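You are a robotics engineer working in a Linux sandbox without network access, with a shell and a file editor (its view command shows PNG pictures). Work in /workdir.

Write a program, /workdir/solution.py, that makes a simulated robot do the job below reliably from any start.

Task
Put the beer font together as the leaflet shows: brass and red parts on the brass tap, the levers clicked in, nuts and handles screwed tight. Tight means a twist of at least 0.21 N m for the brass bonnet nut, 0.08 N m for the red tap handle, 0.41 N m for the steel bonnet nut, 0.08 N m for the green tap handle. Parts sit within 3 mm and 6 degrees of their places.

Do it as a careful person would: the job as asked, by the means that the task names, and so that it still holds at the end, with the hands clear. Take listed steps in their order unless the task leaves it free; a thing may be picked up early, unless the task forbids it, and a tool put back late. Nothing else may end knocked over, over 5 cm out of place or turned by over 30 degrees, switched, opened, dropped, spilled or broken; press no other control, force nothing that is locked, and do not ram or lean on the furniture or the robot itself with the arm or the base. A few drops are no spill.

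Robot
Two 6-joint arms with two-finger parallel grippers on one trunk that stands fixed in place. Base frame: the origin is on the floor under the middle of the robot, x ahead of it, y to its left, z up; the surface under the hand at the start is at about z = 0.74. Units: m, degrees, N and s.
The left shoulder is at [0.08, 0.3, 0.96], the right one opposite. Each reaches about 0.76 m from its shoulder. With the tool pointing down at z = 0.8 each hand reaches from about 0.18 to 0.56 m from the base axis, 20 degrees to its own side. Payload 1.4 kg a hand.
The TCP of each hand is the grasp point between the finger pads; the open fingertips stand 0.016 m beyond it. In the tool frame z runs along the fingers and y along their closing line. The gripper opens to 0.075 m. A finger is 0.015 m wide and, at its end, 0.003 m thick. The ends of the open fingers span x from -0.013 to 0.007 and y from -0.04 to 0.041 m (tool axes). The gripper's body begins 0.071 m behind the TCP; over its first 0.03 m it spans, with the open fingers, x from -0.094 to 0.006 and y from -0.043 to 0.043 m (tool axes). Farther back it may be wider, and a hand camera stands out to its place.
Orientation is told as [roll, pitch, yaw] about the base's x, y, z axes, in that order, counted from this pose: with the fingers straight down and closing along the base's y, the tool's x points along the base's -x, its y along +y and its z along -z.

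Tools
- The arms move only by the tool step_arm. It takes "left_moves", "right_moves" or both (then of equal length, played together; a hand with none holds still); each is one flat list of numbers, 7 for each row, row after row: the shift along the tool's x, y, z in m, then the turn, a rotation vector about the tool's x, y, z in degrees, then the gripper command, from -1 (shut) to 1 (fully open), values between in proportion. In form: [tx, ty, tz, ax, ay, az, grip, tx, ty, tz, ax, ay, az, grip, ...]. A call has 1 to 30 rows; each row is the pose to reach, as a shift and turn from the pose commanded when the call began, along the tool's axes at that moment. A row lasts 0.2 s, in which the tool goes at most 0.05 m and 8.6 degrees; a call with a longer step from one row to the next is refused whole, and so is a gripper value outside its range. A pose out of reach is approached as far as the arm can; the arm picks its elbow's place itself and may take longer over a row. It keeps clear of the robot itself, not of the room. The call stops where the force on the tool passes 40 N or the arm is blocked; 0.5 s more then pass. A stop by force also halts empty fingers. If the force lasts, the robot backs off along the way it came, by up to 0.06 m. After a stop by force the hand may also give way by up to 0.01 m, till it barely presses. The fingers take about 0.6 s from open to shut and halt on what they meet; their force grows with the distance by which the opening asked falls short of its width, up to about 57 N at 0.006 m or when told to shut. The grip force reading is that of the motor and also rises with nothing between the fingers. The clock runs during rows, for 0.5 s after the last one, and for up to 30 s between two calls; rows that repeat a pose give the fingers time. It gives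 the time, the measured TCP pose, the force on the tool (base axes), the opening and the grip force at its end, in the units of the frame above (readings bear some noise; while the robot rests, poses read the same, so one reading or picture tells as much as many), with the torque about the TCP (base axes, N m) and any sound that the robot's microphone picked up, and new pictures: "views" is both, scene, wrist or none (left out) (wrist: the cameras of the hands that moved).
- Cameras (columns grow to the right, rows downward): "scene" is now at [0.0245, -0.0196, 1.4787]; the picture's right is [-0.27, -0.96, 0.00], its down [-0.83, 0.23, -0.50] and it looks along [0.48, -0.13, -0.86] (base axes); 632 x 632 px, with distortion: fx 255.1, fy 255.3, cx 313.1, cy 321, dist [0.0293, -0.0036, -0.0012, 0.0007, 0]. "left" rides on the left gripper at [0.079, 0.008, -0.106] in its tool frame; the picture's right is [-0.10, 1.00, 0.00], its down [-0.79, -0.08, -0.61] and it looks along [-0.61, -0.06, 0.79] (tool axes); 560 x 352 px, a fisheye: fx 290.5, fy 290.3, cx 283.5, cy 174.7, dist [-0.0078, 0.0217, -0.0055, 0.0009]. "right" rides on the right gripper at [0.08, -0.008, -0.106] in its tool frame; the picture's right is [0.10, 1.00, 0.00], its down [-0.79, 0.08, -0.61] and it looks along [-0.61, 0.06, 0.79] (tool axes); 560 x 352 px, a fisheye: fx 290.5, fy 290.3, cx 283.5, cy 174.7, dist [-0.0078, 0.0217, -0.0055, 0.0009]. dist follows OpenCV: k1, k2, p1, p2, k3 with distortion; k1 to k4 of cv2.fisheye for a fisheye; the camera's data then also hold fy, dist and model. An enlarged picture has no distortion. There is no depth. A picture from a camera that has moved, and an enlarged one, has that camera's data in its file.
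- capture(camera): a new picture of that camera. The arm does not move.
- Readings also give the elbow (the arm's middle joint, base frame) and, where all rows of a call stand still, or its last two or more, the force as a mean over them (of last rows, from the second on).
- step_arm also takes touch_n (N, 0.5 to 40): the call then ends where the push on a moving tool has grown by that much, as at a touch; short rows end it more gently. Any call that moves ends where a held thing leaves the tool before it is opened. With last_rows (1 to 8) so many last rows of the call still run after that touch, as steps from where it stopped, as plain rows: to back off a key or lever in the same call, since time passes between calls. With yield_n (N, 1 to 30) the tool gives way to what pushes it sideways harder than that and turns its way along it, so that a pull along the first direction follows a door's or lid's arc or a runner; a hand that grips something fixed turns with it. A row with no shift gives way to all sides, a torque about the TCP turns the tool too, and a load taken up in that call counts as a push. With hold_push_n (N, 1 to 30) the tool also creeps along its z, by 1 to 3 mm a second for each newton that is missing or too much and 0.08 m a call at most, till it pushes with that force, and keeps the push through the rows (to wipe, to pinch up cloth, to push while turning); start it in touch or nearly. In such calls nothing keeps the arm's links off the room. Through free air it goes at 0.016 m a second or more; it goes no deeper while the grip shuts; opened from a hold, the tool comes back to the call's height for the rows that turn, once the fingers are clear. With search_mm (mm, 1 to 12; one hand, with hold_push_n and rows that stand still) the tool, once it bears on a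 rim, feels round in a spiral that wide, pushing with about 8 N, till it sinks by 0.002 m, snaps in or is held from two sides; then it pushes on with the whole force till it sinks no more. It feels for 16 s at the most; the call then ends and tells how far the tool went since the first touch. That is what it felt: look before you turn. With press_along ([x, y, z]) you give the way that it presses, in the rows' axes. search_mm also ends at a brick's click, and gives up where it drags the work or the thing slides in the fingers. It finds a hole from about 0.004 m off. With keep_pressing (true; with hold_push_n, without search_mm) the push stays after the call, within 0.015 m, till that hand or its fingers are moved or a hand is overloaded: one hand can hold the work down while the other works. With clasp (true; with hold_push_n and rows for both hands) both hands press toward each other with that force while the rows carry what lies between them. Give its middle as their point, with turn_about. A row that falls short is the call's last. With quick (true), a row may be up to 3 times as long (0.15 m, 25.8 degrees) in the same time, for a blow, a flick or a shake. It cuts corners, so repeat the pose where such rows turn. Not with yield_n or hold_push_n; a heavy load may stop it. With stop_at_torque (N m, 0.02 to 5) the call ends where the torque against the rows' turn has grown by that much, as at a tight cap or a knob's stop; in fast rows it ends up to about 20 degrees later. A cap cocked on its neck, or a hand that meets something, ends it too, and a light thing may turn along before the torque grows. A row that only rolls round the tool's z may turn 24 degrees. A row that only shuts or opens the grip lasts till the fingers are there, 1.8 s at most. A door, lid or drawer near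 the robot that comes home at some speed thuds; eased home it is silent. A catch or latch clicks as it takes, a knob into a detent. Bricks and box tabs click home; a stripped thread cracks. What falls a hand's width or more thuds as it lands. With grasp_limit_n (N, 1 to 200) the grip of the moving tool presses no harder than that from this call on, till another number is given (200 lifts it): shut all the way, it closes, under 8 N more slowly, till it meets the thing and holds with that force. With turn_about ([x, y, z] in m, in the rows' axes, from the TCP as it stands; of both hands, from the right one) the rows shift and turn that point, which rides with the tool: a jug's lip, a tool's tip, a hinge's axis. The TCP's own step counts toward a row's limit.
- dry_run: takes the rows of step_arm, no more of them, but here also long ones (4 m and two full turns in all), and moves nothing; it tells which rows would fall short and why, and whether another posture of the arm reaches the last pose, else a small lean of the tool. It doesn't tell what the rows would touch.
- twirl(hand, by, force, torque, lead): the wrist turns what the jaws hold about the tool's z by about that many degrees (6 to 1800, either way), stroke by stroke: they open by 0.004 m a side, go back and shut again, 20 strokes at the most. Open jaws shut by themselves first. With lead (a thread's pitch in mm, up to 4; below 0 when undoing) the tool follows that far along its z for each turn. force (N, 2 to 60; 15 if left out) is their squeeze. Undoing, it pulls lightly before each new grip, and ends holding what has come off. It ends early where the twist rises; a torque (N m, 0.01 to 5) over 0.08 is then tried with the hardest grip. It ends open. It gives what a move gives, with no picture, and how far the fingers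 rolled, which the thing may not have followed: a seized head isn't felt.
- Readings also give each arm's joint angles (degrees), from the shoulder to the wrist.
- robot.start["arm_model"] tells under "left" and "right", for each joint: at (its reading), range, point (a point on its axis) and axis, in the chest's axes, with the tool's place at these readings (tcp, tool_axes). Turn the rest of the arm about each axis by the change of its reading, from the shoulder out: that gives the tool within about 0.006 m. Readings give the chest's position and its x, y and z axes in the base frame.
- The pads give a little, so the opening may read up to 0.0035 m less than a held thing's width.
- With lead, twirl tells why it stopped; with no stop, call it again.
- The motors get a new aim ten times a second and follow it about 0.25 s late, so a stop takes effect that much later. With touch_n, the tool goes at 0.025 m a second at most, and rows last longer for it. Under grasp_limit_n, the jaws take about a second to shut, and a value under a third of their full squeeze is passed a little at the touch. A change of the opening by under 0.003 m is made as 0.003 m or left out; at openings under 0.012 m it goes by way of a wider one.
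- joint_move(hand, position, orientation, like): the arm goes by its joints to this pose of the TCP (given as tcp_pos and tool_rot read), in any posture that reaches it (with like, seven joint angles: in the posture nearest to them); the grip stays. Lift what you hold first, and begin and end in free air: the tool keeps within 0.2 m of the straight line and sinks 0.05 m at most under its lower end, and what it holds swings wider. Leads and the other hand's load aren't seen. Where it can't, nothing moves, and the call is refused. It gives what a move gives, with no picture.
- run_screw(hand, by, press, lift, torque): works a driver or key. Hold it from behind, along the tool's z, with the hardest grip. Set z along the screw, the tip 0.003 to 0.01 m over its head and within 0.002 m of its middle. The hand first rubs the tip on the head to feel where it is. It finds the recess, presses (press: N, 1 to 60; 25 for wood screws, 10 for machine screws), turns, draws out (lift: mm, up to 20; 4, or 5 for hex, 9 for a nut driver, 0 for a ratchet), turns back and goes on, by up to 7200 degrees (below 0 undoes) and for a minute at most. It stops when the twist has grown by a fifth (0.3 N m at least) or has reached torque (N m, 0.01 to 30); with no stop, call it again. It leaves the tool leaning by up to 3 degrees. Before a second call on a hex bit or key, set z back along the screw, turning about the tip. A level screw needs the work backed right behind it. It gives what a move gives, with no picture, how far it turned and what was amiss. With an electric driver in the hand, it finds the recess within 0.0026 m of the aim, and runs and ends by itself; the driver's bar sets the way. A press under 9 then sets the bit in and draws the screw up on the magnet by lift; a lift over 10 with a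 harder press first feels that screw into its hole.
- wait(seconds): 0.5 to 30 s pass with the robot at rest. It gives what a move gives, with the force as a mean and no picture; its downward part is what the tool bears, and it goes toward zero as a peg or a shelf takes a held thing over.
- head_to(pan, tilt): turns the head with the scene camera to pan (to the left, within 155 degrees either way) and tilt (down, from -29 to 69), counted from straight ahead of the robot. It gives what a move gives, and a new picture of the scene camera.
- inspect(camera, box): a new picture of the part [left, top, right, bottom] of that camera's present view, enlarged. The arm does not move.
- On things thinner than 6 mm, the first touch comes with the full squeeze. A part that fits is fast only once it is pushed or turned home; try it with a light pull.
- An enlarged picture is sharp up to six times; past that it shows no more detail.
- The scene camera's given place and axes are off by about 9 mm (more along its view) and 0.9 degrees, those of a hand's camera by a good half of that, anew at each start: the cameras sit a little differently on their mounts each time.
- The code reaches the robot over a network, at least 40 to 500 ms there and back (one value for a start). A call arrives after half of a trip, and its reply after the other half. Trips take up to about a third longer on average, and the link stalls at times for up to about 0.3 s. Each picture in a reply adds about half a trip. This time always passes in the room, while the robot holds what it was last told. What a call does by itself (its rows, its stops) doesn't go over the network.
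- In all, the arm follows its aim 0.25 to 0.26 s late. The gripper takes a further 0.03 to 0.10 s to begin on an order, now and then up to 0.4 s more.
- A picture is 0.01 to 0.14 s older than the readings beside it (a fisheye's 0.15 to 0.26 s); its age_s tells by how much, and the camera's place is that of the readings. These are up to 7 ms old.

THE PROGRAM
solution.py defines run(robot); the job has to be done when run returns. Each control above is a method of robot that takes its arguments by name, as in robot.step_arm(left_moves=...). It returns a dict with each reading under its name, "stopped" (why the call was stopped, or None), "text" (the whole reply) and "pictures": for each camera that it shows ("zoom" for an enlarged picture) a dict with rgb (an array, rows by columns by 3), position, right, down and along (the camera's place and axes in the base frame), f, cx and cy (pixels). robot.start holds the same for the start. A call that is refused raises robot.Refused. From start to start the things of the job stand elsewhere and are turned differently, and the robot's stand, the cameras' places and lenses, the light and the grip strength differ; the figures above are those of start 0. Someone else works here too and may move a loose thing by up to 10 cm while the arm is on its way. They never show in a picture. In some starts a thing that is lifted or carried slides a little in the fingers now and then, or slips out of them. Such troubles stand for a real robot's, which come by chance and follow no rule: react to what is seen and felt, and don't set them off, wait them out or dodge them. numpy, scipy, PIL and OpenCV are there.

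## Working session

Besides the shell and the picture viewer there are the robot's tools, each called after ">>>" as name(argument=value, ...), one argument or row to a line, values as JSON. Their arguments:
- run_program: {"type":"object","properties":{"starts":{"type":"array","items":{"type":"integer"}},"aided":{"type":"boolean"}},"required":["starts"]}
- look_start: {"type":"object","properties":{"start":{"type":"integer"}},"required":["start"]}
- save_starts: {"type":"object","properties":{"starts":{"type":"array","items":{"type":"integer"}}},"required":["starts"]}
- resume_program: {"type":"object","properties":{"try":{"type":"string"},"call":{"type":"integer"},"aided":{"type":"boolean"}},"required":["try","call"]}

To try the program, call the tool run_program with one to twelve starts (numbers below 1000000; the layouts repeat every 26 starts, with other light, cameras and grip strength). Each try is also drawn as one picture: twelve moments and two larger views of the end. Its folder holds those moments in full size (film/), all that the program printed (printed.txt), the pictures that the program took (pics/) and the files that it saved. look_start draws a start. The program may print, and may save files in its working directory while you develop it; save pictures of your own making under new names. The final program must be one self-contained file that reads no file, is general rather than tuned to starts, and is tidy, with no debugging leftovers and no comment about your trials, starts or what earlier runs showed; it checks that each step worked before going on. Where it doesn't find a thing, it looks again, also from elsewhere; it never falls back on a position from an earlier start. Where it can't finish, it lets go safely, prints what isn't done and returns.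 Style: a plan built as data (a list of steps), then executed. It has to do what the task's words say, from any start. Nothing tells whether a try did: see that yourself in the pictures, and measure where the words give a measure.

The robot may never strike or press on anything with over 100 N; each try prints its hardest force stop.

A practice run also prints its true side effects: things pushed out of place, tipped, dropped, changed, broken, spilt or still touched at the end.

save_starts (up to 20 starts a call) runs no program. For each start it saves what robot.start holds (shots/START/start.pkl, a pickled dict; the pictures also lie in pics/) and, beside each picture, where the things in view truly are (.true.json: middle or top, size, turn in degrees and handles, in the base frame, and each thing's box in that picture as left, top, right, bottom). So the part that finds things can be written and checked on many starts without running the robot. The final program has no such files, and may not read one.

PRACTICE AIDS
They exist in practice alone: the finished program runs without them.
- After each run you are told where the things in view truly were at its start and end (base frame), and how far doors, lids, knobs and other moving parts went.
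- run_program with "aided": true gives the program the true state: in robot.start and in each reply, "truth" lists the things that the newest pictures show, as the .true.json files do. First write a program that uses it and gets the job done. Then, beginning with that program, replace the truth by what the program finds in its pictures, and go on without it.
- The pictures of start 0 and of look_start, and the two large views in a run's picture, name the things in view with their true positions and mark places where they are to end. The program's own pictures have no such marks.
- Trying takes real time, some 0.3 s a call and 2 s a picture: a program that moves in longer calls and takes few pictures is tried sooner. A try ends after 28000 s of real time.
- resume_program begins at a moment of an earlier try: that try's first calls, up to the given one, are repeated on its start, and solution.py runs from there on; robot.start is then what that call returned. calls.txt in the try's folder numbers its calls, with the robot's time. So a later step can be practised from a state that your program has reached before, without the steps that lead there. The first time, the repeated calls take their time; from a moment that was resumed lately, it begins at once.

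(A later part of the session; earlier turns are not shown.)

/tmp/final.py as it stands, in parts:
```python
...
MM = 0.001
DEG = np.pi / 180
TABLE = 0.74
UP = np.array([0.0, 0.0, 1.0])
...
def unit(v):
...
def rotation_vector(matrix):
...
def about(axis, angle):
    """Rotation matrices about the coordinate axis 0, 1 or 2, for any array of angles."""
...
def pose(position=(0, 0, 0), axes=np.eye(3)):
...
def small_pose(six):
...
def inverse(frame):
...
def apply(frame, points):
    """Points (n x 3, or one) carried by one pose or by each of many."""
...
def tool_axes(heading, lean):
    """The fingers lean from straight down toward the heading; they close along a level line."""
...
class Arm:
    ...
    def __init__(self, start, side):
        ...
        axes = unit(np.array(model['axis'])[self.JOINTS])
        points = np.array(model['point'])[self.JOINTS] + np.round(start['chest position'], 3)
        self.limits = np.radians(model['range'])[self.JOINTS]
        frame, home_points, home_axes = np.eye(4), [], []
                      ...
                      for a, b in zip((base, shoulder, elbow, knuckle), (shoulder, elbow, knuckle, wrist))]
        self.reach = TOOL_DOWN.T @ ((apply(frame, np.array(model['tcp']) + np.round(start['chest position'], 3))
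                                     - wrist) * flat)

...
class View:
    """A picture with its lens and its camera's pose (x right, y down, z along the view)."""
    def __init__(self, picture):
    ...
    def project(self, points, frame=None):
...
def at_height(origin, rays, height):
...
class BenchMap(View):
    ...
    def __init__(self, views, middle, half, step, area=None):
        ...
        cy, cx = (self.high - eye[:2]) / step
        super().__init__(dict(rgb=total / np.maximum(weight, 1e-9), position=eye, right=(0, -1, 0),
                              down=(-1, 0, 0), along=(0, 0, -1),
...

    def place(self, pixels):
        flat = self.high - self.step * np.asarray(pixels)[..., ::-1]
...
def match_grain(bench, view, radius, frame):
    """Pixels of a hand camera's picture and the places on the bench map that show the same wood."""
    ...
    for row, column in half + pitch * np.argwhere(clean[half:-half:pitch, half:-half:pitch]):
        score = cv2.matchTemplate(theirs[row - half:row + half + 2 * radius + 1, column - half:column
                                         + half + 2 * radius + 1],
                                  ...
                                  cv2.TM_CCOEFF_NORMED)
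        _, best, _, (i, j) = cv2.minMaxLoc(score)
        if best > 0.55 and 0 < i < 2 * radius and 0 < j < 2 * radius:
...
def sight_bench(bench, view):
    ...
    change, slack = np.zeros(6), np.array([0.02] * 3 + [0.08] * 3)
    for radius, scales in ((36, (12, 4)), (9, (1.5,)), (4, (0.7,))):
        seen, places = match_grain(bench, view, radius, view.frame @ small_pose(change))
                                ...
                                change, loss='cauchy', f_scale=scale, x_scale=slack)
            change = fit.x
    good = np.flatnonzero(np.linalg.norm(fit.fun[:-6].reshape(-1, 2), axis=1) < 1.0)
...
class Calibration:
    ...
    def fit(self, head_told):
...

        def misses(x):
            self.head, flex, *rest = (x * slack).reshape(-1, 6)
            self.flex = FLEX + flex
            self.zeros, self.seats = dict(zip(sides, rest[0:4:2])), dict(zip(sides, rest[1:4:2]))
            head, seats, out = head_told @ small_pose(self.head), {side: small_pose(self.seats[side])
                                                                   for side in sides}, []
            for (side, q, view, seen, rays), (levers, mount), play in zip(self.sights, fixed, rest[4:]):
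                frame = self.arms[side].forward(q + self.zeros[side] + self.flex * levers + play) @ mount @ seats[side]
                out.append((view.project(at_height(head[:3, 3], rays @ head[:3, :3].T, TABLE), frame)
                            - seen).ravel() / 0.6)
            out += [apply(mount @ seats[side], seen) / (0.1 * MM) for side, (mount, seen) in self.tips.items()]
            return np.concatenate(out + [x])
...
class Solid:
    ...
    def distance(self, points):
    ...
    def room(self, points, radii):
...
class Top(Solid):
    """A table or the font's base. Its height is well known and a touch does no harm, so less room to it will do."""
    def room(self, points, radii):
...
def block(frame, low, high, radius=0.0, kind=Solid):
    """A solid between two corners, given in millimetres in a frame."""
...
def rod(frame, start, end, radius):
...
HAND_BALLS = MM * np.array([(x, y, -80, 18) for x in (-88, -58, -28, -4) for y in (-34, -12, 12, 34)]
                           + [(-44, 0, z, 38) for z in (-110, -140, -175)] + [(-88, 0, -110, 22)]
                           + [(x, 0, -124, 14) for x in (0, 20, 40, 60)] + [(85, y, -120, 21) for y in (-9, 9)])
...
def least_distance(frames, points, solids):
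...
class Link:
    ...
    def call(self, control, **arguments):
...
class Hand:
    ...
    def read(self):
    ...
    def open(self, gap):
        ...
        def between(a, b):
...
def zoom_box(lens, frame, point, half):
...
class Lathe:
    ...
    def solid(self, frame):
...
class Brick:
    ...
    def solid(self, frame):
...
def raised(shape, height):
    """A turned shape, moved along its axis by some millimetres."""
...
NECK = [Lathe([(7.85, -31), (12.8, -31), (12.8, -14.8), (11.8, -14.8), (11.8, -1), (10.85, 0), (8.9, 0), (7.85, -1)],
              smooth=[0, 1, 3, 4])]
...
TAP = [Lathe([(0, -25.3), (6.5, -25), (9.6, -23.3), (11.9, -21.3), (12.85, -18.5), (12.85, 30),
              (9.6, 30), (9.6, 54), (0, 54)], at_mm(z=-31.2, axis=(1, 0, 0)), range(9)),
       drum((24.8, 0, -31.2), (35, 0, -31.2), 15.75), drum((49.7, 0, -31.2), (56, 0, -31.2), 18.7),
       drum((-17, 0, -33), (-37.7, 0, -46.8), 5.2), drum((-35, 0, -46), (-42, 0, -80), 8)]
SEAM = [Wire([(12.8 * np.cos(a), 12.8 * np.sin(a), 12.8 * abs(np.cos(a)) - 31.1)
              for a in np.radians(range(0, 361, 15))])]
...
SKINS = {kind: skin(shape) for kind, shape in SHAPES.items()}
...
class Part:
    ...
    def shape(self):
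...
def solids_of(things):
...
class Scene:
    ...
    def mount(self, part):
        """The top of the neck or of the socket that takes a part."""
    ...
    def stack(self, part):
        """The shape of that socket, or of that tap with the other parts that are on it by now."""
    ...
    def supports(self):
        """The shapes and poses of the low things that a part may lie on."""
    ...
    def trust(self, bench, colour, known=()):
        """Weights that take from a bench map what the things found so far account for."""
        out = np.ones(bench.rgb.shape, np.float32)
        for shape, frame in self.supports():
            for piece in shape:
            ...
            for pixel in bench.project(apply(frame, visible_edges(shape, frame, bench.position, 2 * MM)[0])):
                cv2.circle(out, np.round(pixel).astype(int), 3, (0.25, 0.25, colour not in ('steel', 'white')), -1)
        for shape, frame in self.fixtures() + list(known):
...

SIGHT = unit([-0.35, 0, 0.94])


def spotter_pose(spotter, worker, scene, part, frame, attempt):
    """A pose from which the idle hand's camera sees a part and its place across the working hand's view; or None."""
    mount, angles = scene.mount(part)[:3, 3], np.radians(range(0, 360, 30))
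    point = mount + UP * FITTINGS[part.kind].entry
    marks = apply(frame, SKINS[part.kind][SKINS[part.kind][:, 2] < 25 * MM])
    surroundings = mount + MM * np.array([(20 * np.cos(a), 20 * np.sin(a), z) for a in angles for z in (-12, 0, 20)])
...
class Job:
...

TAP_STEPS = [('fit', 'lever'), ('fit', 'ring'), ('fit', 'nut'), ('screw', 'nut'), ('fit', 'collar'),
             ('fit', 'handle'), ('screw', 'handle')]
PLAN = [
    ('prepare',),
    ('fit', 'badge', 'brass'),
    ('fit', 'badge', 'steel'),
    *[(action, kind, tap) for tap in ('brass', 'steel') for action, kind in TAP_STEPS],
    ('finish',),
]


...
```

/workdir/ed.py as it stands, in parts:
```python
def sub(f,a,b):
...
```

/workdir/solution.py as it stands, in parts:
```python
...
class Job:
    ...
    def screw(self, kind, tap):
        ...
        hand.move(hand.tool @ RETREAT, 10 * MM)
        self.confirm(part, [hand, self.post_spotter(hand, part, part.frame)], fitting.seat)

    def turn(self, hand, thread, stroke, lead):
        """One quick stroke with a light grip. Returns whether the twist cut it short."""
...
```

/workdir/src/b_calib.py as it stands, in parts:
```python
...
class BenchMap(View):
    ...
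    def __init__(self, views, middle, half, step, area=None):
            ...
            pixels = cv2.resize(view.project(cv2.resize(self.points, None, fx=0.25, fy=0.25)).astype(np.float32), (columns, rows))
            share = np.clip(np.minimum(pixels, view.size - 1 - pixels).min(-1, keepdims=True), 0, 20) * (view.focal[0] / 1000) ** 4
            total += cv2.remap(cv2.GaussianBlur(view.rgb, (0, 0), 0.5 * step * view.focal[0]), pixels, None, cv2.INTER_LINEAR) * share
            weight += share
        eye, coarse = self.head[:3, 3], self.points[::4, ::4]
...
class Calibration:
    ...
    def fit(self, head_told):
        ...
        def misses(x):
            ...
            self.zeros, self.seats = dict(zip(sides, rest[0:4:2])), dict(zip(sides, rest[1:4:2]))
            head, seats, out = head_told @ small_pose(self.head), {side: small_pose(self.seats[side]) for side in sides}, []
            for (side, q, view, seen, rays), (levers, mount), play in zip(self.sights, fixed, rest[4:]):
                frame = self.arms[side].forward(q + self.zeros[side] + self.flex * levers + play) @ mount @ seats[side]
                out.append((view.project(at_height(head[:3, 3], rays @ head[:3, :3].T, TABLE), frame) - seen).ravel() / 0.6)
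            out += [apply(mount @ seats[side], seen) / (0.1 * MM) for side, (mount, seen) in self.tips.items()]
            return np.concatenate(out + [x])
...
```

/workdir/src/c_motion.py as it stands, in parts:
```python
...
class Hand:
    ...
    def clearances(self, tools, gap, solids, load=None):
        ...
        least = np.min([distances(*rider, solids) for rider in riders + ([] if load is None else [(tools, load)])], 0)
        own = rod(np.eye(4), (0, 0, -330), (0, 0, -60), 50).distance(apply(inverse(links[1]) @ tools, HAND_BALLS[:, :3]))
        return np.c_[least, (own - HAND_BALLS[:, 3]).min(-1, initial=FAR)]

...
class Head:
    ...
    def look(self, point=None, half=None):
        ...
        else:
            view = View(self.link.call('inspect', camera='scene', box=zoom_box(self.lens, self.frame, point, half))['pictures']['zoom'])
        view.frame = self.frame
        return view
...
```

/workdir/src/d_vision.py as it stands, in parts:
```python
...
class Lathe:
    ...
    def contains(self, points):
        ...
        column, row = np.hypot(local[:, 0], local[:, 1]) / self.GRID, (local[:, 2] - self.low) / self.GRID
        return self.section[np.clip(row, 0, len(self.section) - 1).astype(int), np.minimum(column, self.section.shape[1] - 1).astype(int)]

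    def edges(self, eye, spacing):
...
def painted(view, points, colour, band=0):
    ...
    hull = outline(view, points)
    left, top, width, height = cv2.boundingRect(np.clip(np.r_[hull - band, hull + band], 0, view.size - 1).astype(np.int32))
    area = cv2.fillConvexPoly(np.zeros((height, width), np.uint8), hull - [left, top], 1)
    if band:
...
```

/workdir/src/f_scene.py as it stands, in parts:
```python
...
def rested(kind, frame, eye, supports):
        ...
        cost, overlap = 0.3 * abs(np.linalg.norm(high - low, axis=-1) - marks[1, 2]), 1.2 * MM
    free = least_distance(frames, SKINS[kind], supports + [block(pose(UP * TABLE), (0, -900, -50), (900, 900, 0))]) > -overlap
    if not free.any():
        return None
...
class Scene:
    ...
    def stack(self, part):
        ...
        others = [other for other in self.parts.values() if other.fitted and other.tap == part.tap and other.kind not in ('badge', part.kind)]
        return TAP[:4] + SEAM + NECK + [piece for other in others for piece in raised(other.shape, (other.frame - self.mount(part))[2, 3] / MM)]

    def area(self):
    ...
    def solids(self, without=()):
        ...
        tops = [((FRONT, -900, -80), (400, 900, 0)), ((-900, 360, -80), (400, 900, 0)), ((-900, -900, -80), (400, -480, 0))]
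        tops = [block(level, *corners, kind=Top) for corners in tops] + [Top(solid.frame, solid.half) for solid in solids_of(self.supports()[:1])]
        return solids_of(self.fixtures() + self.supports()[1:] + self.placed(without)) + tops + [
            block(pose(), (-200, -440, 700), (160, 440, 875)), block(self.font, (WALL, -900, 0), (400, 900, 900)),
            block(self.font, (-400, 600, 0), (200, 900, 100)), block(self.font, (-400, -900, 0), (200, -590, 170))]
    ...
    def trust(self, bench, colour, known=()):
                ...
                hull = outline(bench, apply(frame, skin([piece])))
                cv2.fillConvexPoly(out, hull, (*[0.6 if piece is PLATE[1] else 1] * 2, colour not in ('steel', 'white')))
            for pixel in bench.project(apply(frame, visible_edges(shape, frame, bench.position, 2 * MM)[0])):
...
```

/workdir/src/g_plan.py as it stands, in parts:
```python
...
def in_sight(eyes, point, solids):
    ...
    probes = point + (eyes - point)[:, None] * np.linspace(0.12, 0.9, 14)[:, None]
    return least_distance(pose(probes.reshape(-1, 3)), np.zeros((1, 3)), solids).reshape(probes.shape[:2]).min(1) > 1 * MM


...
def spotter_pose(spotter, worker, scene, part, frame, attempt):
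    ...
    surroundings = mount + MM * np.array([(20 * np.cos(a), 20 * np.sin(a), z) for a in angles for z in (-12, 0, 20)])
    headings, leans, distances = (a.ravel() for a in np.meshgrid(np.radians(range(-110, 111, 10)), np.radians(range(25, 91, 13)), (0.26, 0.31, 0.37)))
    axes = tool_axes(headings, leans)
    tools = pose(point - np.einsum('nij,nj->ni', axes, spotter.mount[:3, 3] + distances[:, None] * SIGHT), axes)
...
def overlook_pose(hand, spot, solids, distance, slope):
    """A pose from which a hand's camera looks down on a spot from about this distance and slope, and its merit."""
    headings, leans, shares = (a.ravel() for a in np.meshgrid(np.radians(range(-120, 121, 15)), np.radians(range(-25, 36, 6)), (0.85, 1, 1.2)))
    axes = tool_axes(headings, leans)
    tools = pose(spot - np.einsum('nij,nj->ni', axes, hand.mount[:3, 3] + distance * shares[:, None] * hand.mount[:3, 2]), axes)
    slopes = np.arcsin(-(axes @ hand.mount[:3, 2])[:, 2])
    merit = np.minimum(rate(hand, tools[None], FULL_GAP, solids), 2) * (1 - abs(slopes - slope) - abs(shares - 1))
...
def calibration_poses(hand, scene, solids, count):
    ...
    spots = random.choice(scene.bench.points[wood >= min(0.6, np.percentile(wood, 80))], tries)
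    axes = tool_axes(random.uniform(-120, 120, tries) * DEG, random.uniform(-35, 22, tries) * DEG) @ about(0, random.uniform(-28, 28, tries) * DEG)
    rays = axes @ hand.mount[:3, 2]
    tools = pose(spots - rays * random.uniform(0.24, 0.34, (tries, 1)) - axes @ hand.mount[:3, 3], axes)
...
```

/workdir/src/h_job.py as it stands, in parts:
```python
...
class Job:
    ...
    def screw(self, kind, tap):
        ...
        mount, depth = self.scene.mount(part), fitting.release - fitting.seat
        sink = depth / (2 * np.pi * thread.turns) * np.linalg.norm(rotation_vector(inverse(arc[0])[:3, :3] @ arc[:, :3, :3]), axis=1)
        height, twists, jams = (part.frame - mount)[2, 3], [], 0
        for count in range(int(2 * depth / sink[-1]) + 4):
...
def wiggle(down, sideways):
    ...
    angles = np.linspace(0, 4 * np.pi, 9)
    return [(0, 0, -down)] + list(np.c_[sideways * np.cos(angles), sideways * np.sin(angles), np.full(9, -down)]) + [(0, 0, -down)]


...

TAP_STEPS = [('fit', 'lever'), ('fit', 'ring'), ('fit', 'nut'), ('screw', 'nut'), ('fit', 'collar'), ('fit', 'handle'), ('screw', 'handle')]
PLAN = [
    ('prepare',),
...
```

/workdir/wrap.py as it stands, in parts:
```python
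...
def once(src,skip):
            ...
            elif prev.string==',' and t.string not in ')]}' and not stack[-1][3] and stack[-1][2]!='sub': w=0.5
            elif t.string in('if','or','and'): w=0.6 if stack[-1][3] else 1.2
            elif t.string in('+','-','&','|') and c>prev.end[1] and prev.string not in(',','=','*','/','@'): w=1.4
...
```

```bash
cd /workdir && cat > p6.py <<'E'
from ed import *
sub(A,'''        points = np.array(model['point'])[self.JOINTS] + np.round(start['chest position'], 3)
''','''        chest = np.round(start['chest position'], 3)
        points = np.array(model['point'])[self.JOINTS] + chest
''')
sub(A,"np.array(model['tcp']) + np.round(start['chest position'], 3))","np.array(model['tcp']) + chest)")
sub(B,'''            share = np.clip(np.minimum(pixels, view.size - 1 - pixels).min(-1, keepdims=True), 0, 20) * (view.focal[0] / 1000) ** 4
            total += cv2.remap(cv2.GaussianBlur(view.rgb, (0, 0), 0.5 * step * view.focal[0]), pixels, None, cv2.INTER_LINEAR) * share
''','''            to_border = np.minimum(pixels, view.size - 1 - pixels).min(-1, keepdims=True)
            share = np.clip(to_border, 0, 20) * (view.focal[0] / 1000) ** 4
            smooth = cv2.GaussianBlur(view.rgb, (0, 0), 0.5 * step * view.focal[0])
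            total += cv2.remap(smooth, pixels, None, cv2.INTER_LINEAR) * share
''')
between(B,"        super().__init__(dict(rgb=total","    def place(",'''        super().__init__(dict(rgb=total / np.maximum(weight, 1e-9), f=(eye[2] - TABLE) / step, cx=cx, cy=cy,
                              position=eye, right=(0, -1, 0), down=(-1, 0, 0), along=(0, 0, -1)))

''')
between(B,"        score = cv2.matchTemplate(theirs","        _, best, _, (i, j)",'''        patch = mine[row - half:row + half + 1, column - half:column + half + 1]
        window = theirs[row - half:row + half + 2 * radius + 1, column - half:column + half + 2 * radius + 1]
        score = cv2.matchTemplate(window, patch, cv2.TM_CCOEFF_NORMED)
''')
between(B,"    for radius, scales in ((36","            change = fit.x",'''
    def misses(x):
        return np.r_[(view.project(places, view.frame @ small_pose(x)) - seen).ravel(), x / slack]

    for radius, scales in ((36, (12, 4)), (9, (1.5,)), (4, (0.7,))):
        seen, places = match_grain(bench, view, radius, view.frame @ small_pose(change))
        if len(seen) < 15:
            return None
        for scale in scales:
            fit = least_squares(misses, change, loss='cauchy', f_scale=scale, x_scale=slack)
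''')
sub(B,'''            head, seats, out = head_told @ small_pose(self.head), {side: small_pose(self.seats[side]) for side in sides}, []
''','''            head, out = head_told @ small_pose(self.head), []
            seats = {side: small_pose(self.seats[side]) for side in sides}
''')
sub(B,'''                out.append((view.project(at_height(head[:3, 3], rays @ head[:3, :3].T, TABLE), frame) - seen).ravel() / 0.6)
''','''                places = at_height(head[:3, 3], rays @ head[:3, :3].T, TABLE)
                out.append((view.project(places, frame) - seen).ravel() / 0.6)
''')
sub(C,'''        own = rod(np.eye(4), (0, 0, -330), (0, 0, -60), 50).distance(apply(inverse(links[1]) @ tools, HAND_BALLS[:, :3]))
''','''        upper_arm = rod(np.eye(4), (0, 0, -330), (0, 0, -60), 50)
        own = upper_arm.distance(apply(inverse(links[1]) @ tools, HAND_BALLS[:, :3]))
''')
sub(C,'''            view = View(self.link.call('inspect', camera='scene', box=zoom_box(self.lens, self.frame, point, half))['pictures']['zoom'])
''','''            box = zoom_box(self.lens, self.frame, point, half)
            view = View(self.link.call('inspect', camera='scene', box=box)['pictures']['zoom'])
''')
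sub(D,'''        return self.section[np.clip(row, 0, len(self.section) - 1).astype(int), np.minimum(column, self.section.shape[1] - 1).astype(int)]
''','''        rows, columns = self.section.shape
        return self.section[np.clip(row, 0, rows - 1).astype(int), np.minimum(column, columns - 1).astype(int)]
''')
sub(D,'''    left, top, width, height = cv2.boundingRect(np.clip(np.r_[hull - band, hull + band], 0, view.size - 1).astype(np.int32))
''','''    bounds = np.clip(np.r_[hull - band, hull + band], 0, view.size - 1).astype(np.int32)
    left, top, width, height = cv2.boundingRect(bounds)
''')
sub(F,'''    free = least_distance(frames, SKINS[kind], supports + [block(pose(UP * TABLE), (0, -900, -50), (900, 900, 0))]) > -overlap
''','''    table = block(pose(UP * TABLE), (0, -900, -50), (900, 900, 0))
    free = least_distance(frames, SKINS[kind], supports + [table]) > -overlap
''')
sub(F,'''        return TAP[:4] + SEAM + NECK + [piece for other in others for piece in raised(other.shape, (other.frame - self.mount(part))[2, 3] / MM)]
''','''        shapes = [raised(other.shape, (other.frame - self.mount(part))[2, 3] / MM) for other in others]
        return TAP[:4] + SEAM + NECK + [piece for shape in shapes for piece in shape]
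''')
sub(F,'''        tops = [block(level, *corners, kind=Top) for corners in tops] + [Top(solid.frame, solid.half) for solid in solids_of(self.supports()[:1])]
''','''        tops = [block(level, *corners, kind=Top) for corners in tops]
        tops += [Top(solid.frame, solid.half) for solid in solids_of(self.supports()[:1])]
''')
sub(F,'''        out = np.ones(bench.rgb.shape, np.float32)
''','''        out, stands_out = np.ones(bench.rgb.shape, np.float32), colour not in ('steel', 'white')
''')
s=open(F).read().replace("] * 2, colour not in ('steel', 'white'))","] * 2, stands_out)").replace("0.25, colour not in ('steel', 'white'))","0.25, stands_out)");open(F,'w').write(s)
sub(G,'''    return least_distance(pose(probes.reshape(-1, 3)), np.zeros((1, 3)), solids).reshape(probes.shape[:2]).min(1) > 1 * MM
''','''    room = least_distance(pose(probes.reshape(-1, 3)), np.zeros((1, 3)), solids)
    return room.reshape(probes.shape[:2]).min(1) > 1 * MM
''')
sub(G,'''SIGHT = unit([-0.35, 0, 0.94])

''','''SIGHT = unit([-0.35, 0, 0.94])


def combinations(*choices):
    """For each of some lists of choices, its value in every combination of them."""
    return [values.ravel() for values in np.meshgrid(*choices)]

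''')
sub(G,"(a.ravel() for a in np.meshgrid(np.radians(range(-110, 111, 10)), np.radians(range(25, 91, 13)), (0.26, 0.31, 0.37)))\n    axes = tool_axes(headings, leans)","combinations(range(-110, 111, 10), range(25, 91, 13), (0.26, 0.31, 0.37))\n    axes = tool_axes(headings * DEG, leans * DEG)")
sub(G,"(a.ravel() for a in np.meshgrid(np.radians(range(-120, 121, 15)), np.radians(range(-25, 36, 6)), (0.85, 1, 1.2)))\n    axes = tool_axes(headings, leans)","combinations(range(-120, 121, 15), range(-25, 36, 6), (0.85, 1, 1.2))\n    axes = tool_axes(headings * DEG, leans * DEG)")
sub(G,'''    tools = pose(spot - np.einsum('nij,nj->ni', axes, hand.mount[:3, 3] + distance * shares[:, None] * hand.mount[:3, 2]), axes)
''','''    ahead = hand.mount[:3, 3] + distance * shares[:, None] * hand.mount[:3, 2]
    tools = pose(spot - np.einsum('nij,nj->ni', axes, ahead), axes)
''')
sub(G,'''    axes = tool_axes(random.uniform(-120, 120, tries) * DEG, random.uniform(-35, 22, tries) * DEG) @ about(0, random.uniform(-28, 28, tries) * DEG)
''','''    headings, leans, rolls = (random.uniform(*span, tries) * DEG for span in ((-120, 120), (-35, 22), (-28, 28)))
    axes = tool_axes(headings, leans) @ about(0, rolls)
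''')
sub(H,'''        sink = depth / (2 * np.pi * thread.turns) * np.linalg.norm(rotation_vector(inverse(arc[0])[:3, :3] @ arc[:, :3, :3]), axis=1)
''','''        angles = np.linalg.norm(rotation_vector(inverse(arc[0])[:3, :3] @ arc[:, :3, :3]), axis=1)
        sink = depth * angles / (2 * np.pi * thread.turns)
''')
sub(H,'''    return [(0, 0, -down)] + list(np.c_[sideways * np.cos(angles), sideways * np.sin(angles), np.full(9, -down)]) + [(0, 0, -down)]
''','''    circles = np.c_[sideways * np.cos(angles), sideways * np.sin(angles), np.full(9, -down)]
    return [(0, 0, -down), *circles, (0, 0, -down)]
''')
sub(H,'''TAP_STEPS = [('fit', 'lever'), ('fit', 'ring'), ('fit', 'nut'), ('screw', 'nut'), ('fit', 'collar'), ('fit', 'handle'), ('screw', 'handle')]
''','''TAP_STEPS = [
    ('fit', 'lever'),
    ('fit', 'ring'),
    ('fit', 'nut'),
    ('screw', 'nut'),
    ('fit', 'collar'),
    ('fit', 'handle'),
    ('screw', 'handle'),
]
''')
sub('wrap.py',"elif t.string in('if','or','and'): w=0.6 if stack[-1][3] else 1.2","elif t.string in('if','or','and'): w=(-0.2 if t.string=='if' else 0.8) if stack[-1][3] else 1.2")
E
python3 p6.py; python3 lint.py; python3 wrap.py /tmp/final.py; grep -n "^# ---" /tmp/final.py; grep -n "#" /tmp/final.py | grep -v "^[0-9]*:# ---"
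```

```text
unused def run
unused local edges eye
unused local edges eye
undefined set()
2318 lines; over 120/130/140: [72, 46, 28] 171
2390 lines; 0 too long
31:# ---------------------------------------------------------------------------------------------- geometry
260:# ---------------------------------------------------------------------------------------------- calibration
410:# ---------------------------------------------------------------------------------------------- motion
762:# ---------------------------------------------------------------------------------------------- shapes and their edges
1040:# ---------------------------------------------------------------------------------------------- the things of the job
1104:# ---------------------------------------------------------------------------------------------- the scene
1427:# ---------------------------------------------------------------------------------------------- grips and ways
1755:# ---------------------------------------------------------------------------------------------- the job
472:# Rows of x, y, z and radius, with a margin, in the axes of the tool and of the arm's links.
1077:# The font's frame lies on the bench, midway below the necks of the two taps.
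1110:# How far from upright each kind of part may rest, in degrees; the usual way comes first.
1135:    upset: bool = False  # it may have fallen over
1136:    misses: tuple = ()   # the places at which a hand could not take it
1137:    way: object = None   # by which it was taken to the tap, till it has been seen in its place there
1443:    tool: np.ndarray  # in the part's frame
1446:    for_tap: bool     # the others serve to bring a part to a better place on the bench
1488:    ready: float     # clear of the tap
1489:    entry: float     # where it has to be lined up
1492:    hole: float = 0  # how far above its foot it has to be lined up
1506:# Further grips for parts that don't stand upright.
1691:    low: float       # of the fingertips over the part's foot, in millimetres
1692:    stop: float      # the twist that ends a quick stroke
1693:    squeezes: tuple  # for the quick strokes, and then for each try at tightening
1800:    # ------------------------------------------------------------------ moving about
1840:    # ------------------------------------------------------------------ getting to know the bench
1887:    # ------------------------------------------------------------------ on the bench
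2012:    # ------------------------------------------------------------------ at the tap
2227:    # ------------------------------------------------------------------ screwing
2305:    # ------------------------------------------------------------------ the whole
```

```bash
cd /workdir && cat > p7.py <<'E'
from ed import *
sub(H,'''        self.confirm(part, [hand, self.post_spotter(hand, part, part.frame)], fitting.seat)
''','''        self.confirm(part, [hand, self.post_spotter(hand, part, part.frame)], fitting.seat)
        print(f'The {part} stood a twist of {max(twists):.2f} N m.')
''')
E
python3 p7.py; python3 wrap.py solution.py; cp solution.py final_v1.py; rm -rf src_bak9; cp -r src src_bak9; python3 -c "
import solution;print(len(solution.PLAN))"; head -c 600 runs/044_start58/calls.txt
```

```text
2391 lines; 0 too long
18
1 0.9 s joint_move
2 1.8 s joint_move
3 3.0 s step_arm
4 5.5 s step_arm
5 6.6 s step_arm
6 9.2 s step_arm
7 10.5 s head_to
8 10.8 s capture
9 11.8 s inspect
10 12.5 s inspect
11 13.2 s inspect
12 14.3 s inspect
13 14.7 s inspect
14 15.0 s inspect
15 15.4 s inspect
16 15.7 s inspect
17 16.1 s inspect
18 16.5 s inspect
19 16.8 s inspect
20 17.1 s inspect
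21 17.5 s inspect
22 21.2 s step_arm
23 22.4 s wait
24 22.7 s capture
25 27.3 s step_arm
26 28.5 s wait
27 28.7 s capture
28 32.4 s step_arm
29 33.7 s wait
30 33.9 s capture
31 39.4 s step_arm
32 40.7 s wait
33 40.9 s capture
34 43.5 s step_arm
```

>>> run_program(
  starts=[16,17,18,19,20,21],
)

```text
start 16: the program ran to its end; ended at 1984 s after 975 calls; force stops 0; side effects: none; picture: runs/045_start16/film.png
truly, at the start (base frame, m): white bearing ring middle [0.39, 0.185, 0.767], turned 90.0 degrees; brass collar middle [0.577, 0.128, 0.745], turned 144.0 degrees; red beer badge middle [0.488, 0.196, 0.797], turned -107.0 degrees; white bearing ring middle [0.453, -0.342, 0.767], turned 90.0 degrees; steel collar middle [0.337, -0.402, 0.745], turned 8.0 degrees; green beer badge middle [0.547, -0.468, 0.797], turned -106.0 degrees; brass tap lever middle [0.329, 0.231, 0.746], turned -132.0 degrees; brass bonnet nut middle [0.383, -0.003, 0.749], turned -142.0 degrees; red tap handle middle [0.5, 0.317, 0.761], turned 121.0 degrees; steel tap lever middle [0.52, -0.517, 0.754], turned -116.0 degrees; steel bonnet nut middle [0.551, -0.259, 0.749], turned -122.0 degrees; green tap handle middle [0.376, -0.317, 0.752], turned -138.0 degrees; steel parts holder middle [0.453, -0.347, 0.757], turned -90.0 degrees; brass parts holder middle [0.39, 0.18, 0.757], turned -90.0 degrees; red badge holder middle [0.497, 0.225, 0.755], turned -107.0 degrees; green badge holder middle [0.555, -0.439, 0.755], turned -106.0 degrees
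truly, at the end (base frame, m): white bearing ring middle [0.528, -0.028, 0.978], turned 108.0 degrees; brass collar middle [0.528, -0.028, 0.991], turned 177.0 degrees; red beer badge middle [0.612, -0.028, 1.017], turned -90.0 degrees; steel collar middle [0.527, -0.152, 0.991], turned 98.0 degrees; green beer badge middle [0.612, -0.152, 1.017], turned -90.0 degrees; brass tap lever middle [0.528, -0.028, 0.985], turned 116.0 degrees; brass bonnet nut middle [0.528, -0.028, 0.977], turned -94.0 degrees; red tap handle middle [0.528, -0.028, 1.044], turned 116.0 degrees; steel bonnet nut middle [0.528, -0.152, 0.977], turned -147.0 degrees; green tap handle middle [0.528, -0.152, 1.044], turned 97.0 degrees; folded teal t-shirt middle [0.257, 0.601, 0.79], turned -90.0 degrees; folded teal t-shirt middle [0.256, 0.596, 0.77], turned -89.0 degrees; brush strip middle [0.344, -0.712, 0.826], turned -90.0 degrees; folded teal t-shirt middle [0.261, 0.602, 0.75], turned -91.0 degrees; brush strip middle [0.344, -0.764, 0.826], turned -90.0 degrees; grey pot ring middle [0.175, -0.8, 0.757], turned 90.0 degrees
The brass nut stood a twist of 0.42 N m.
fit the brass collar: it is not where it was seen
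The red handle stood a twist of 0.29 N m.
The steel nut stood a twist of 0.69 N m.
The green handle stood a twist of 0.29 N m.
The beer font is put together.

start 17: the program ran to its end; ended at 2152 s after 1013 calls; force stops 0; side effects: none; picture: runs/045_start17/film.png
truly, at the start (base frame, m): white bearing ring middle [0.39, 0.285, 0.767], turned 90.0 degrees; brass collar middle [0.342, 0.316, 0.745], turned -54.0 degrees; red beer badge middle [0.473, 0.303, 0.797], turned -84.0 degrees; white bearing ring middle [0.384, -0.301, 0.767], turned 106.0 degrees; steel collar middle [0.406, -0.234, 0.75], turned 101.0 degrees; green beer badge middle [0.556, -0.374, 0.797], turned -86.0 degrees; brass tap lever middle [0.578, 0.272, 0.746], turned 23.0 degrees; brass bonnet nut middle [0.657, 0.165, 0.749], turned -82.0 degrees; red tap handle middle [0.395, 0.42, 0.752], turned -44.0 degrees; steel tap lever middle [0.438, -0.376, 0.746], turned -83.0 degrees; steel bonnet nut middle [0.375, -0.043, 0.749], turned 91.0 degrees; green tap handle middle [0.539, -0.167, 0.752], turned -28.0 degrees; steel parts holder middle [0.385, -0.306, 0.757], turned -74.0 degrees; brass parts holder middle [0.39, 0.28, 0.757], turned -90.0 degrees; red badge holder middle [0.47, 0.333, 0.755], turned -84.0 degrees; green badge holder middle [0.554, -0.344, 0.755], turned -86.0 degrees
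truly, at the end (base frame, m): white bearing ring middle [0.528, 0.072, 0.978], turned 144.0 degrees; brass collar middle [0.529, 0.072, 0.991], turned -73.0 degrees; red beer badge middle [0.612, 0.072, 1.017], turned -89.0 degrees; white bearing ring middle [0.528, -0.053, 0.978], turned -137.0 degrees; steel collar middle [0.406, -0.234, 0.75], turned 101.0 degrees; green beer badge middle [0.612, -0.052, 1.017], turned -90.0 degrees; brass bonnet nut middle [0.528, 0.072, 0.977], turned -53.0 degrees; red tap handle middle [0.528, 0.072, 1.044], turned 117.0 degrees; steel tap lever middle [0.528, -0.052, 0.985], turned 171.0 degrees; steel bonnet nut middle [0.528, -0.052, 0.977], turned 128.0 degrees; green tap handle middle [0.539, -0.167, 0.752], turned -28.0 degrees; brush strip middle [0.344, -0.612, 0.826], turned -90.0 degrees; brush strip middle [0.344, -0.664, 0.826], turned -90.0 degrees; folded teal t-shirt middle [0.257, 0.701, 0.79], turned -90.0 degrees; brush strip middle [0.344, -0.716, 0.826], turned -90.0 degrees; folded teal t-shirt middle [0.256, 0.696, 0.77], turned -89.0 degrees
The brass nut stood a twist of 0.43 N m.
The red handle stood a twist of 0.29 N m.
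The steel nut stood a twist of 0.73 N m.
fit the steel collar: it is not where it was seen
fit the steel collar: no hand can take it
fit the steel collar: it is not where it was seen
fit the steel collar: no hand can take it
fit the steel collar: it is not where it was seen
fit the steel collar: it is not where it was seen
fit the steel collar: no hand can take it
fit the steel collar: it is not where it was seen
fit the steel collar: no hand can take it
fit the steel collar: it is not where it was seen
Not done: fit the steel collar; fit the green handle; screw the green handle; finish

start 18: the program ran to its end; ended at 2274 s after 976 calls; force stops 0; side effects: none; picture: runs/045_start18/film.png
truly, at the start (base frame, m): white bearing ring middle [0.392, 0.146, 0.767], turned 78.0 degrees; brass collar middle [0.564, 0.187, 0.745], turned 174.0 degrees; red beer badge middle [0.474, 0.162, 0.797], turned -90.0 degrees; white bearing ring middle [0.407, -0.348, 0.767], turned 95.0 degrees; steel collar middle [0.475, -0.538, 0.745], turned -24.0 degrees; green beer badge middle [0.56, -0.346, 0.797], turned -93.0 degrees; brass tap lever middle [0.557, 0.109, 0.746], turned 49.0 degrees; brass bonnet nut middle [0.654, 0.057, 0.749], turned 63.0 degrees; red tap handle middle [0.338, 0.319, 0.752], turned -33.0 degrees; steel tap lever middle [0.448, -0.289, 0.746], turned -39.0 degrees; steel bonnet nut middle [0.332, -0.371, 0.749], turned -98.0 degrees; green tap handle middle [0.434, -0.227, 0.752], turned 92.0 degrees; steel parts holder middle [0.407, -0.352, 0.757], turned -85.0 degrees; red badge holder middle [0.474, 0.192, 0.755], turned -90.0 degrees; brass parts holder middle [0.391, 0.141, 0.757], turned -102.0 degrees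; green badge holder middle [0.561, -0.316, 0.755], turned -93.0 degrees
truly, at the end (base frame, m): white bearing ring middle [0.529, -0.028, 0.978], turned 107.0 degrees; brass collar middle [0.528, -0.028, 0.991], turned -128.0 degrees; red beer badge middle [0.612, -0.028, 1.017], turned -90.0 degrees; white bearing ring middle [0.528, -0.152, 0.978], turned -176.0 degrees; steel collar middle [0.528, -0.152, 0.991], turned 86.0 degrees; green beer badge middle [0.612, -0.152, 1.017], turned -91.0 degrees; brass tap lever middle [0.528, -0.028, 0.985], turned 97.0 degrees; brass bonnet nut middle [0.528, -0.028, 0.977], turned 37.0 degrees; red tap handle middle [0.528, -0.028, 1.044], turned 97.0 degrees; steel tap lever middle [0.528, -0.152, 0.985], turned 98.0 degrees; steel bonnet nut middle [0.528, -0.152, 0.977], turned -28.0 degrees; green tap handle middle [0.528, -0.152, 1.044], turned -150.0 degrees; folded teal t-shirt middle [0.257, 0.601, 0.79], turned -90.0 degrees; folded teal t-shirt middle [0.256, 0.596, 0.77], turned -89.0 degrees; folded teal t-shirt middle [0.261, 0.602, 0.75], turned -91.0 degrees; brush strip middle [0.344, -0.712, 0.826], turned -90.0 degrees
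fit the brass nut: there is no free way
fit the brass nut: there is no free way
fit the brass nut: there is no free way
fit the brass nut: there is no free way
fit the brass nut: there is no free way
fit the brass nut: the arm did not get there: stopped in row 6 (left hand): the held thing left the tool; the commanded pose is now the measured one
fit the brass nut: it slipped from the fingers
fit the brass nut: it is not where it was seen
The brass nut stood a twist of 0.49 N m.
The red handle stood a twist of 0.43 N m.
The steel nut stood a twist of 0.73 N m.
The green handle stood a twist of 0.34 N m.
The beer font is put together.

start 19: the program ran to its end; ended at 1938 s after 933 calls; force stops 0; side effects: none; picture: runs/045_start19/film.png
truly, at the start (base frame, m): white bearing ring middle [0.366, 0.21, 0.767], turned 80.0 degrees; brass collar middle [0.55, 0.224, 0.745], turned 111.0 degrees; red beer badge middle [0.459, 0.192, 0.797], turned -91.0 degrees; white bearing ring middle [0.382, -0.38, 0.767], turned 81.0 degrees; steel collar middle [0.57, -0.337, 0.745], turned -134.0 degrees; green beer badge middle [0.527, -0.487, 0.797], turned -67.0 degrees; brass tap lever middle [0.64, 0.053, 0.749], turned 60.0 degrees; brass bonnet nut middle [0.655, 0.095, 0.749], turned -41.0 degrees; red tap handle middle [0.357, 0.003, 0.752], turned 18.0 degrees; steel tap lever middle [0.404, -0.199, 0.746], turned -180.0 degrees; steel bonnet nut middle [0.343, -0.256, 0.749], turned -22.0 degrees; green tap handle middle [0.332, -0.215, 0.751], turned 92.0 degrees; steel parts holder middle [0.382, -0.385, 0.757], turned -99.0 degrees; red badge holder middle [0.46, 0.222, 0.755], turned -91.0 degrees; brass parts holder middle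 [0.365, 0.205, 0.757], turned -100.0 degrees; green badge holder middle [0.515, -0.459, 0.755], turned -67.0 degrees
truly, at the end (base frame, m): white bearing ring middle [0.528, -0.028, 0.978], turned 99.0 degrees; brass collar middle [0.528, -0.028, 0.991], turned 170.0 degrees; red beer badge middle [0.612, -0.028, 1.017], turned -91.0 degrees; white bearing ring middle [0.528, -0.152, 0.978], turned 174.0 degrees; steel collar middle [0.528, -0.152, 0.991], turned -114.0 degrees; green beer badge middle [0.612, -0.152, 1.017], turned -90.0 degrees; brass tap lever middle [0.528, -0.028, 0.985], turned -145.0 degrees; brass bonnet nut middle [0.528, -0.028, 0.977], turned -75.0 degrees; red tap handle middle [0.528, -0.028, 1.044], turned -148.0 degrees; steel bonnet nut middle [0.528, -0.152, 0.977], turned -115.0 degrees; green tap handle middle [0.528, -0.152, 1.044], turned -142.0 degrees; folded teal t-shirt middle [0.257, 0.601, 0.79], turned -90.0 degrees; folded teal t-shirt middle [0.256, 0.596, 0.77], turned -89.0 degrees; folded teal t-shirt middle [0.261, 0.602, 0.75], turned -91.0 degrees; brush strip middle [0.344, -0.712, 0.826], turned -90.0 degrees; brush strip middle [0.344, -0.764, 0.826], turned -90.0 degrees
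The brass nut stood a twist of 0.44 N m.
The red handle stood a twist of 0.29 N m.
The steel nut stood a twist of 0.67 N m.
The green handle stood a twist of 0.39 N m.
The beer font is put together.

start 20: the program ran to its end; ended at 2086 s after 942 calls; force stops 2, the hardest at 43 N; side effects: none; picture: runs/045_start20/film.png
truly, at the start (base frame, m): white bearing ring middle [0.439, 0.339, 0.767], turned 120.0 degrees; brass collar middle [0.412, 0.011, 0.745], turned -159.0 degrees; red beer badge middle [0.573, 0.238, 0.797], turned -127.0 degrees; white bearing ring middle [0.367, -0.25, 0.767], turned 94.0 degrees; steel collar middle [0.395, -0.126, 0.745], turned -37.0 degrees; green beer badge middle [0.497, -0.317, 0.797], turned -78.0 degrees; brass tap lever middle [0.385, 0.085, 0.746], turned -149.0 degrees; brass bonnet nut middle [0.58, 0.387, 0.749], turned -114.0 degrees; red tap handle middle [0.473, 0.234, 0.752], turned 110.0 degrees; steel tap lever middle [0.433, -0.293, 0.746], turned -177.0 degrees; steel bonnet nut middle [0.343, -0.028, 0.749], turned -98.0 degrees; green tap handle middle [0.528, -0.132, 0.756], turned 172.0 degrees; steel parts holder middle [0.367, -0.255, 0.757], turned -86.0 degrees; brass parts holder middle [0.441, 0.334, 0.757], turned -60.0 degrees; green badge holder middle [0.491, -0.288, 0.755], turned -78.0 degrees; red badge holder middle [0.591, 0.262, 0.755], turned -127.0 degrees
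truly, at the end (base frame, m): brass collar middle [0.528, 0.072, 0.991], turned -180.0 degrees; red beer badge middle [0.612, 0.072, 1.017], turned -90.0 degrees; white bearing ring middle [0.528, -0.052, 0.978], turned -160.0 degrees; steel collar middle [0.528, -0.052, 0.991], turned 52.0 degrees; green beer badge middle [0.612, -0.052, 1.017], turned -90.0 degrees; brass tap lever middle [0.528, 0.072, 0.985], turned 166.0 degrees; brass bonnet nut middle [0.528, 0.072, 0.977], turned -102.0 degrees; red tap handle middle [0.528, 0.072, 1.044], turned 69.0 degrees; steel tap lever middle [0.528, -0.052, 0.985], turned -23.0 degrees; steel bonnet nut middle [0.528, -0.052, 0.977], turned -62.0 degrees; green tap handle middle [0.528, -0.052, 1.044], turned 138.0 degrees; brush strip middle [0.344, -0.612, 0.826], turned -90.0 degrees; brush strip middle [0.344, -0.664, 0.826], turned -90.0 degrees; folded teal t-shirt middle [0.257, 0.701, 0.79], turned -90.0 degrees; brush strip middle [0.344, -0.716, 0.826], turned -90.0 degrees; folded teal t-shirt middle [0.256, 0.696, 0.77], turned -89.0 degrees
The brass nut stood a twist of 0.43 N m.
fit the brass collar: the fingers did not close on it
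fit the brass collar: the arm did not get there: stopped in row 3 (left hand): the force on the tool passed its limit at 43 N (the readings are from after the stop); the commanded pose is now the measured one
fit the brass collar: the arm did not get there: stopped in row 3 (left hand): the force on the tool passed its limit at 40 N (the readings are from after the stop); the commanded pose is now the measured one
The red handle stood a twist of 0.31 N m.
The steel nut stood a twist of 0.74 N m.
The green handle stood a twist of 0.32 N m.
The beer font is put together.

start 21: the program ran to its end; ended at 2492 s after 1131 calls; force stops 0; side effects: none; picture: runs/045_start21/film.png
truly, at the start (base frame, m): white bearing ring middle [0.352, 0.29, 0.767], turned 115.0 degrees; brass collar middle [0.534, 0.222, 0.745], turned 119.0 degrees; red beer badge middle [0.459, 0.146, 0.797], turned -84.0 degrees; white bearing ring middle [0.332, -0.34, 0.767], turned 91.0 degrees; steel collar middle [0.342, -0.205, 0.745], turned -10.0 degrees; green beer badge middle [0.466, -0.366, 0.797], turned -69.0 degrees; brass tap lever middle [0.504, 0.308, 0.746], turned 81.0 degrees; brass bonnet nut middle [0.362, 0.149, 0.749], turned 98.0 degrees; red tap handle middle [0.324, -0.001, 0.752], turned -113.0 degrees; steel tap lever middle [0.378, -0.414, 0.746], turned 20.0 degrees; steel bonnet nut middle [0.499, -0.208, 0.749], turned 57.0 degrees; green tap handle middle [0.536, -0.311, 0.752], turned 153.0 degrees; brass parts holder middle [0.354, 0.285, 0.757], turned -65.0 degrees; green badge holder middle [0.455, -0.338, 0.755], turned -69.0 degrees; steel parts holder middle [0.332, -0.345, 0.757], turned -89.0 degrees; red badge holder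 middle [0.456, 0.176, 0.755], turned -84.0 degrees
truly, at the end (base frame, m): white bearing ring middle [0.478, 0.022, 0.978], turned -178.0 degrees; brass collar middle [0.478, 0.022, 0.991], turned 147.0 degrees; red beer badge middle [0.56, 0.022, 1.017], turned -90.0 degrees; white bearing ring middle [0.478, -0.102, 0.978], turned -157.0 degrees; steel collar middle [0.478, -0.102, 0.991], turned 71.0 degrees; green beer badge middle [0.562, -0.102, 1.017], turned -91.0 degrees; brass bonnet nut middle [0.478, 0.022, 0.977], turned -170.0 degrees; red tap handle middle [0.478, 0.022, 1.044], turned 171.0 degrees; steel tap lever middle [0.478, -0.102, 0.985], turned -117.0 degrees; steel bonnet nut middle [0.478, -0.102, 0.977], turned 25.0 degrees; green tap handle middle [0.478, -0.102, 1.044], turned -111.0 degrees; brush strip middle [0.294, -0.662, 0.826], turned -90.0 degrees; folded teal t-shirt middle [0.207, 0.651, 0.79], turned -90.0 degrees; brush strip middle [0.294, -0.714, 0.826], turned -90.0 degrees; folded teal t-shirt middle [0.206, 0.646, 0.77], turned -89.0 degrees; folded teal t-shirt middle [0.211, 0.652, 0.75], turned -91.0 degrees
fit the red badge: the tap is not clearly in sight
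fit the red badge: the tap is not clearly in sight
fit the red badge: no hand can take it
fit the red badge: it is not where it was seen
The brass nut stood a twist of 0.43 N m.
The red handle stood a twist of 0.46 N m.
The steel nut stood a twist of 0.79 N m.
The green handle stood a twist of 0.37 N m.
The beer font is put together.
```

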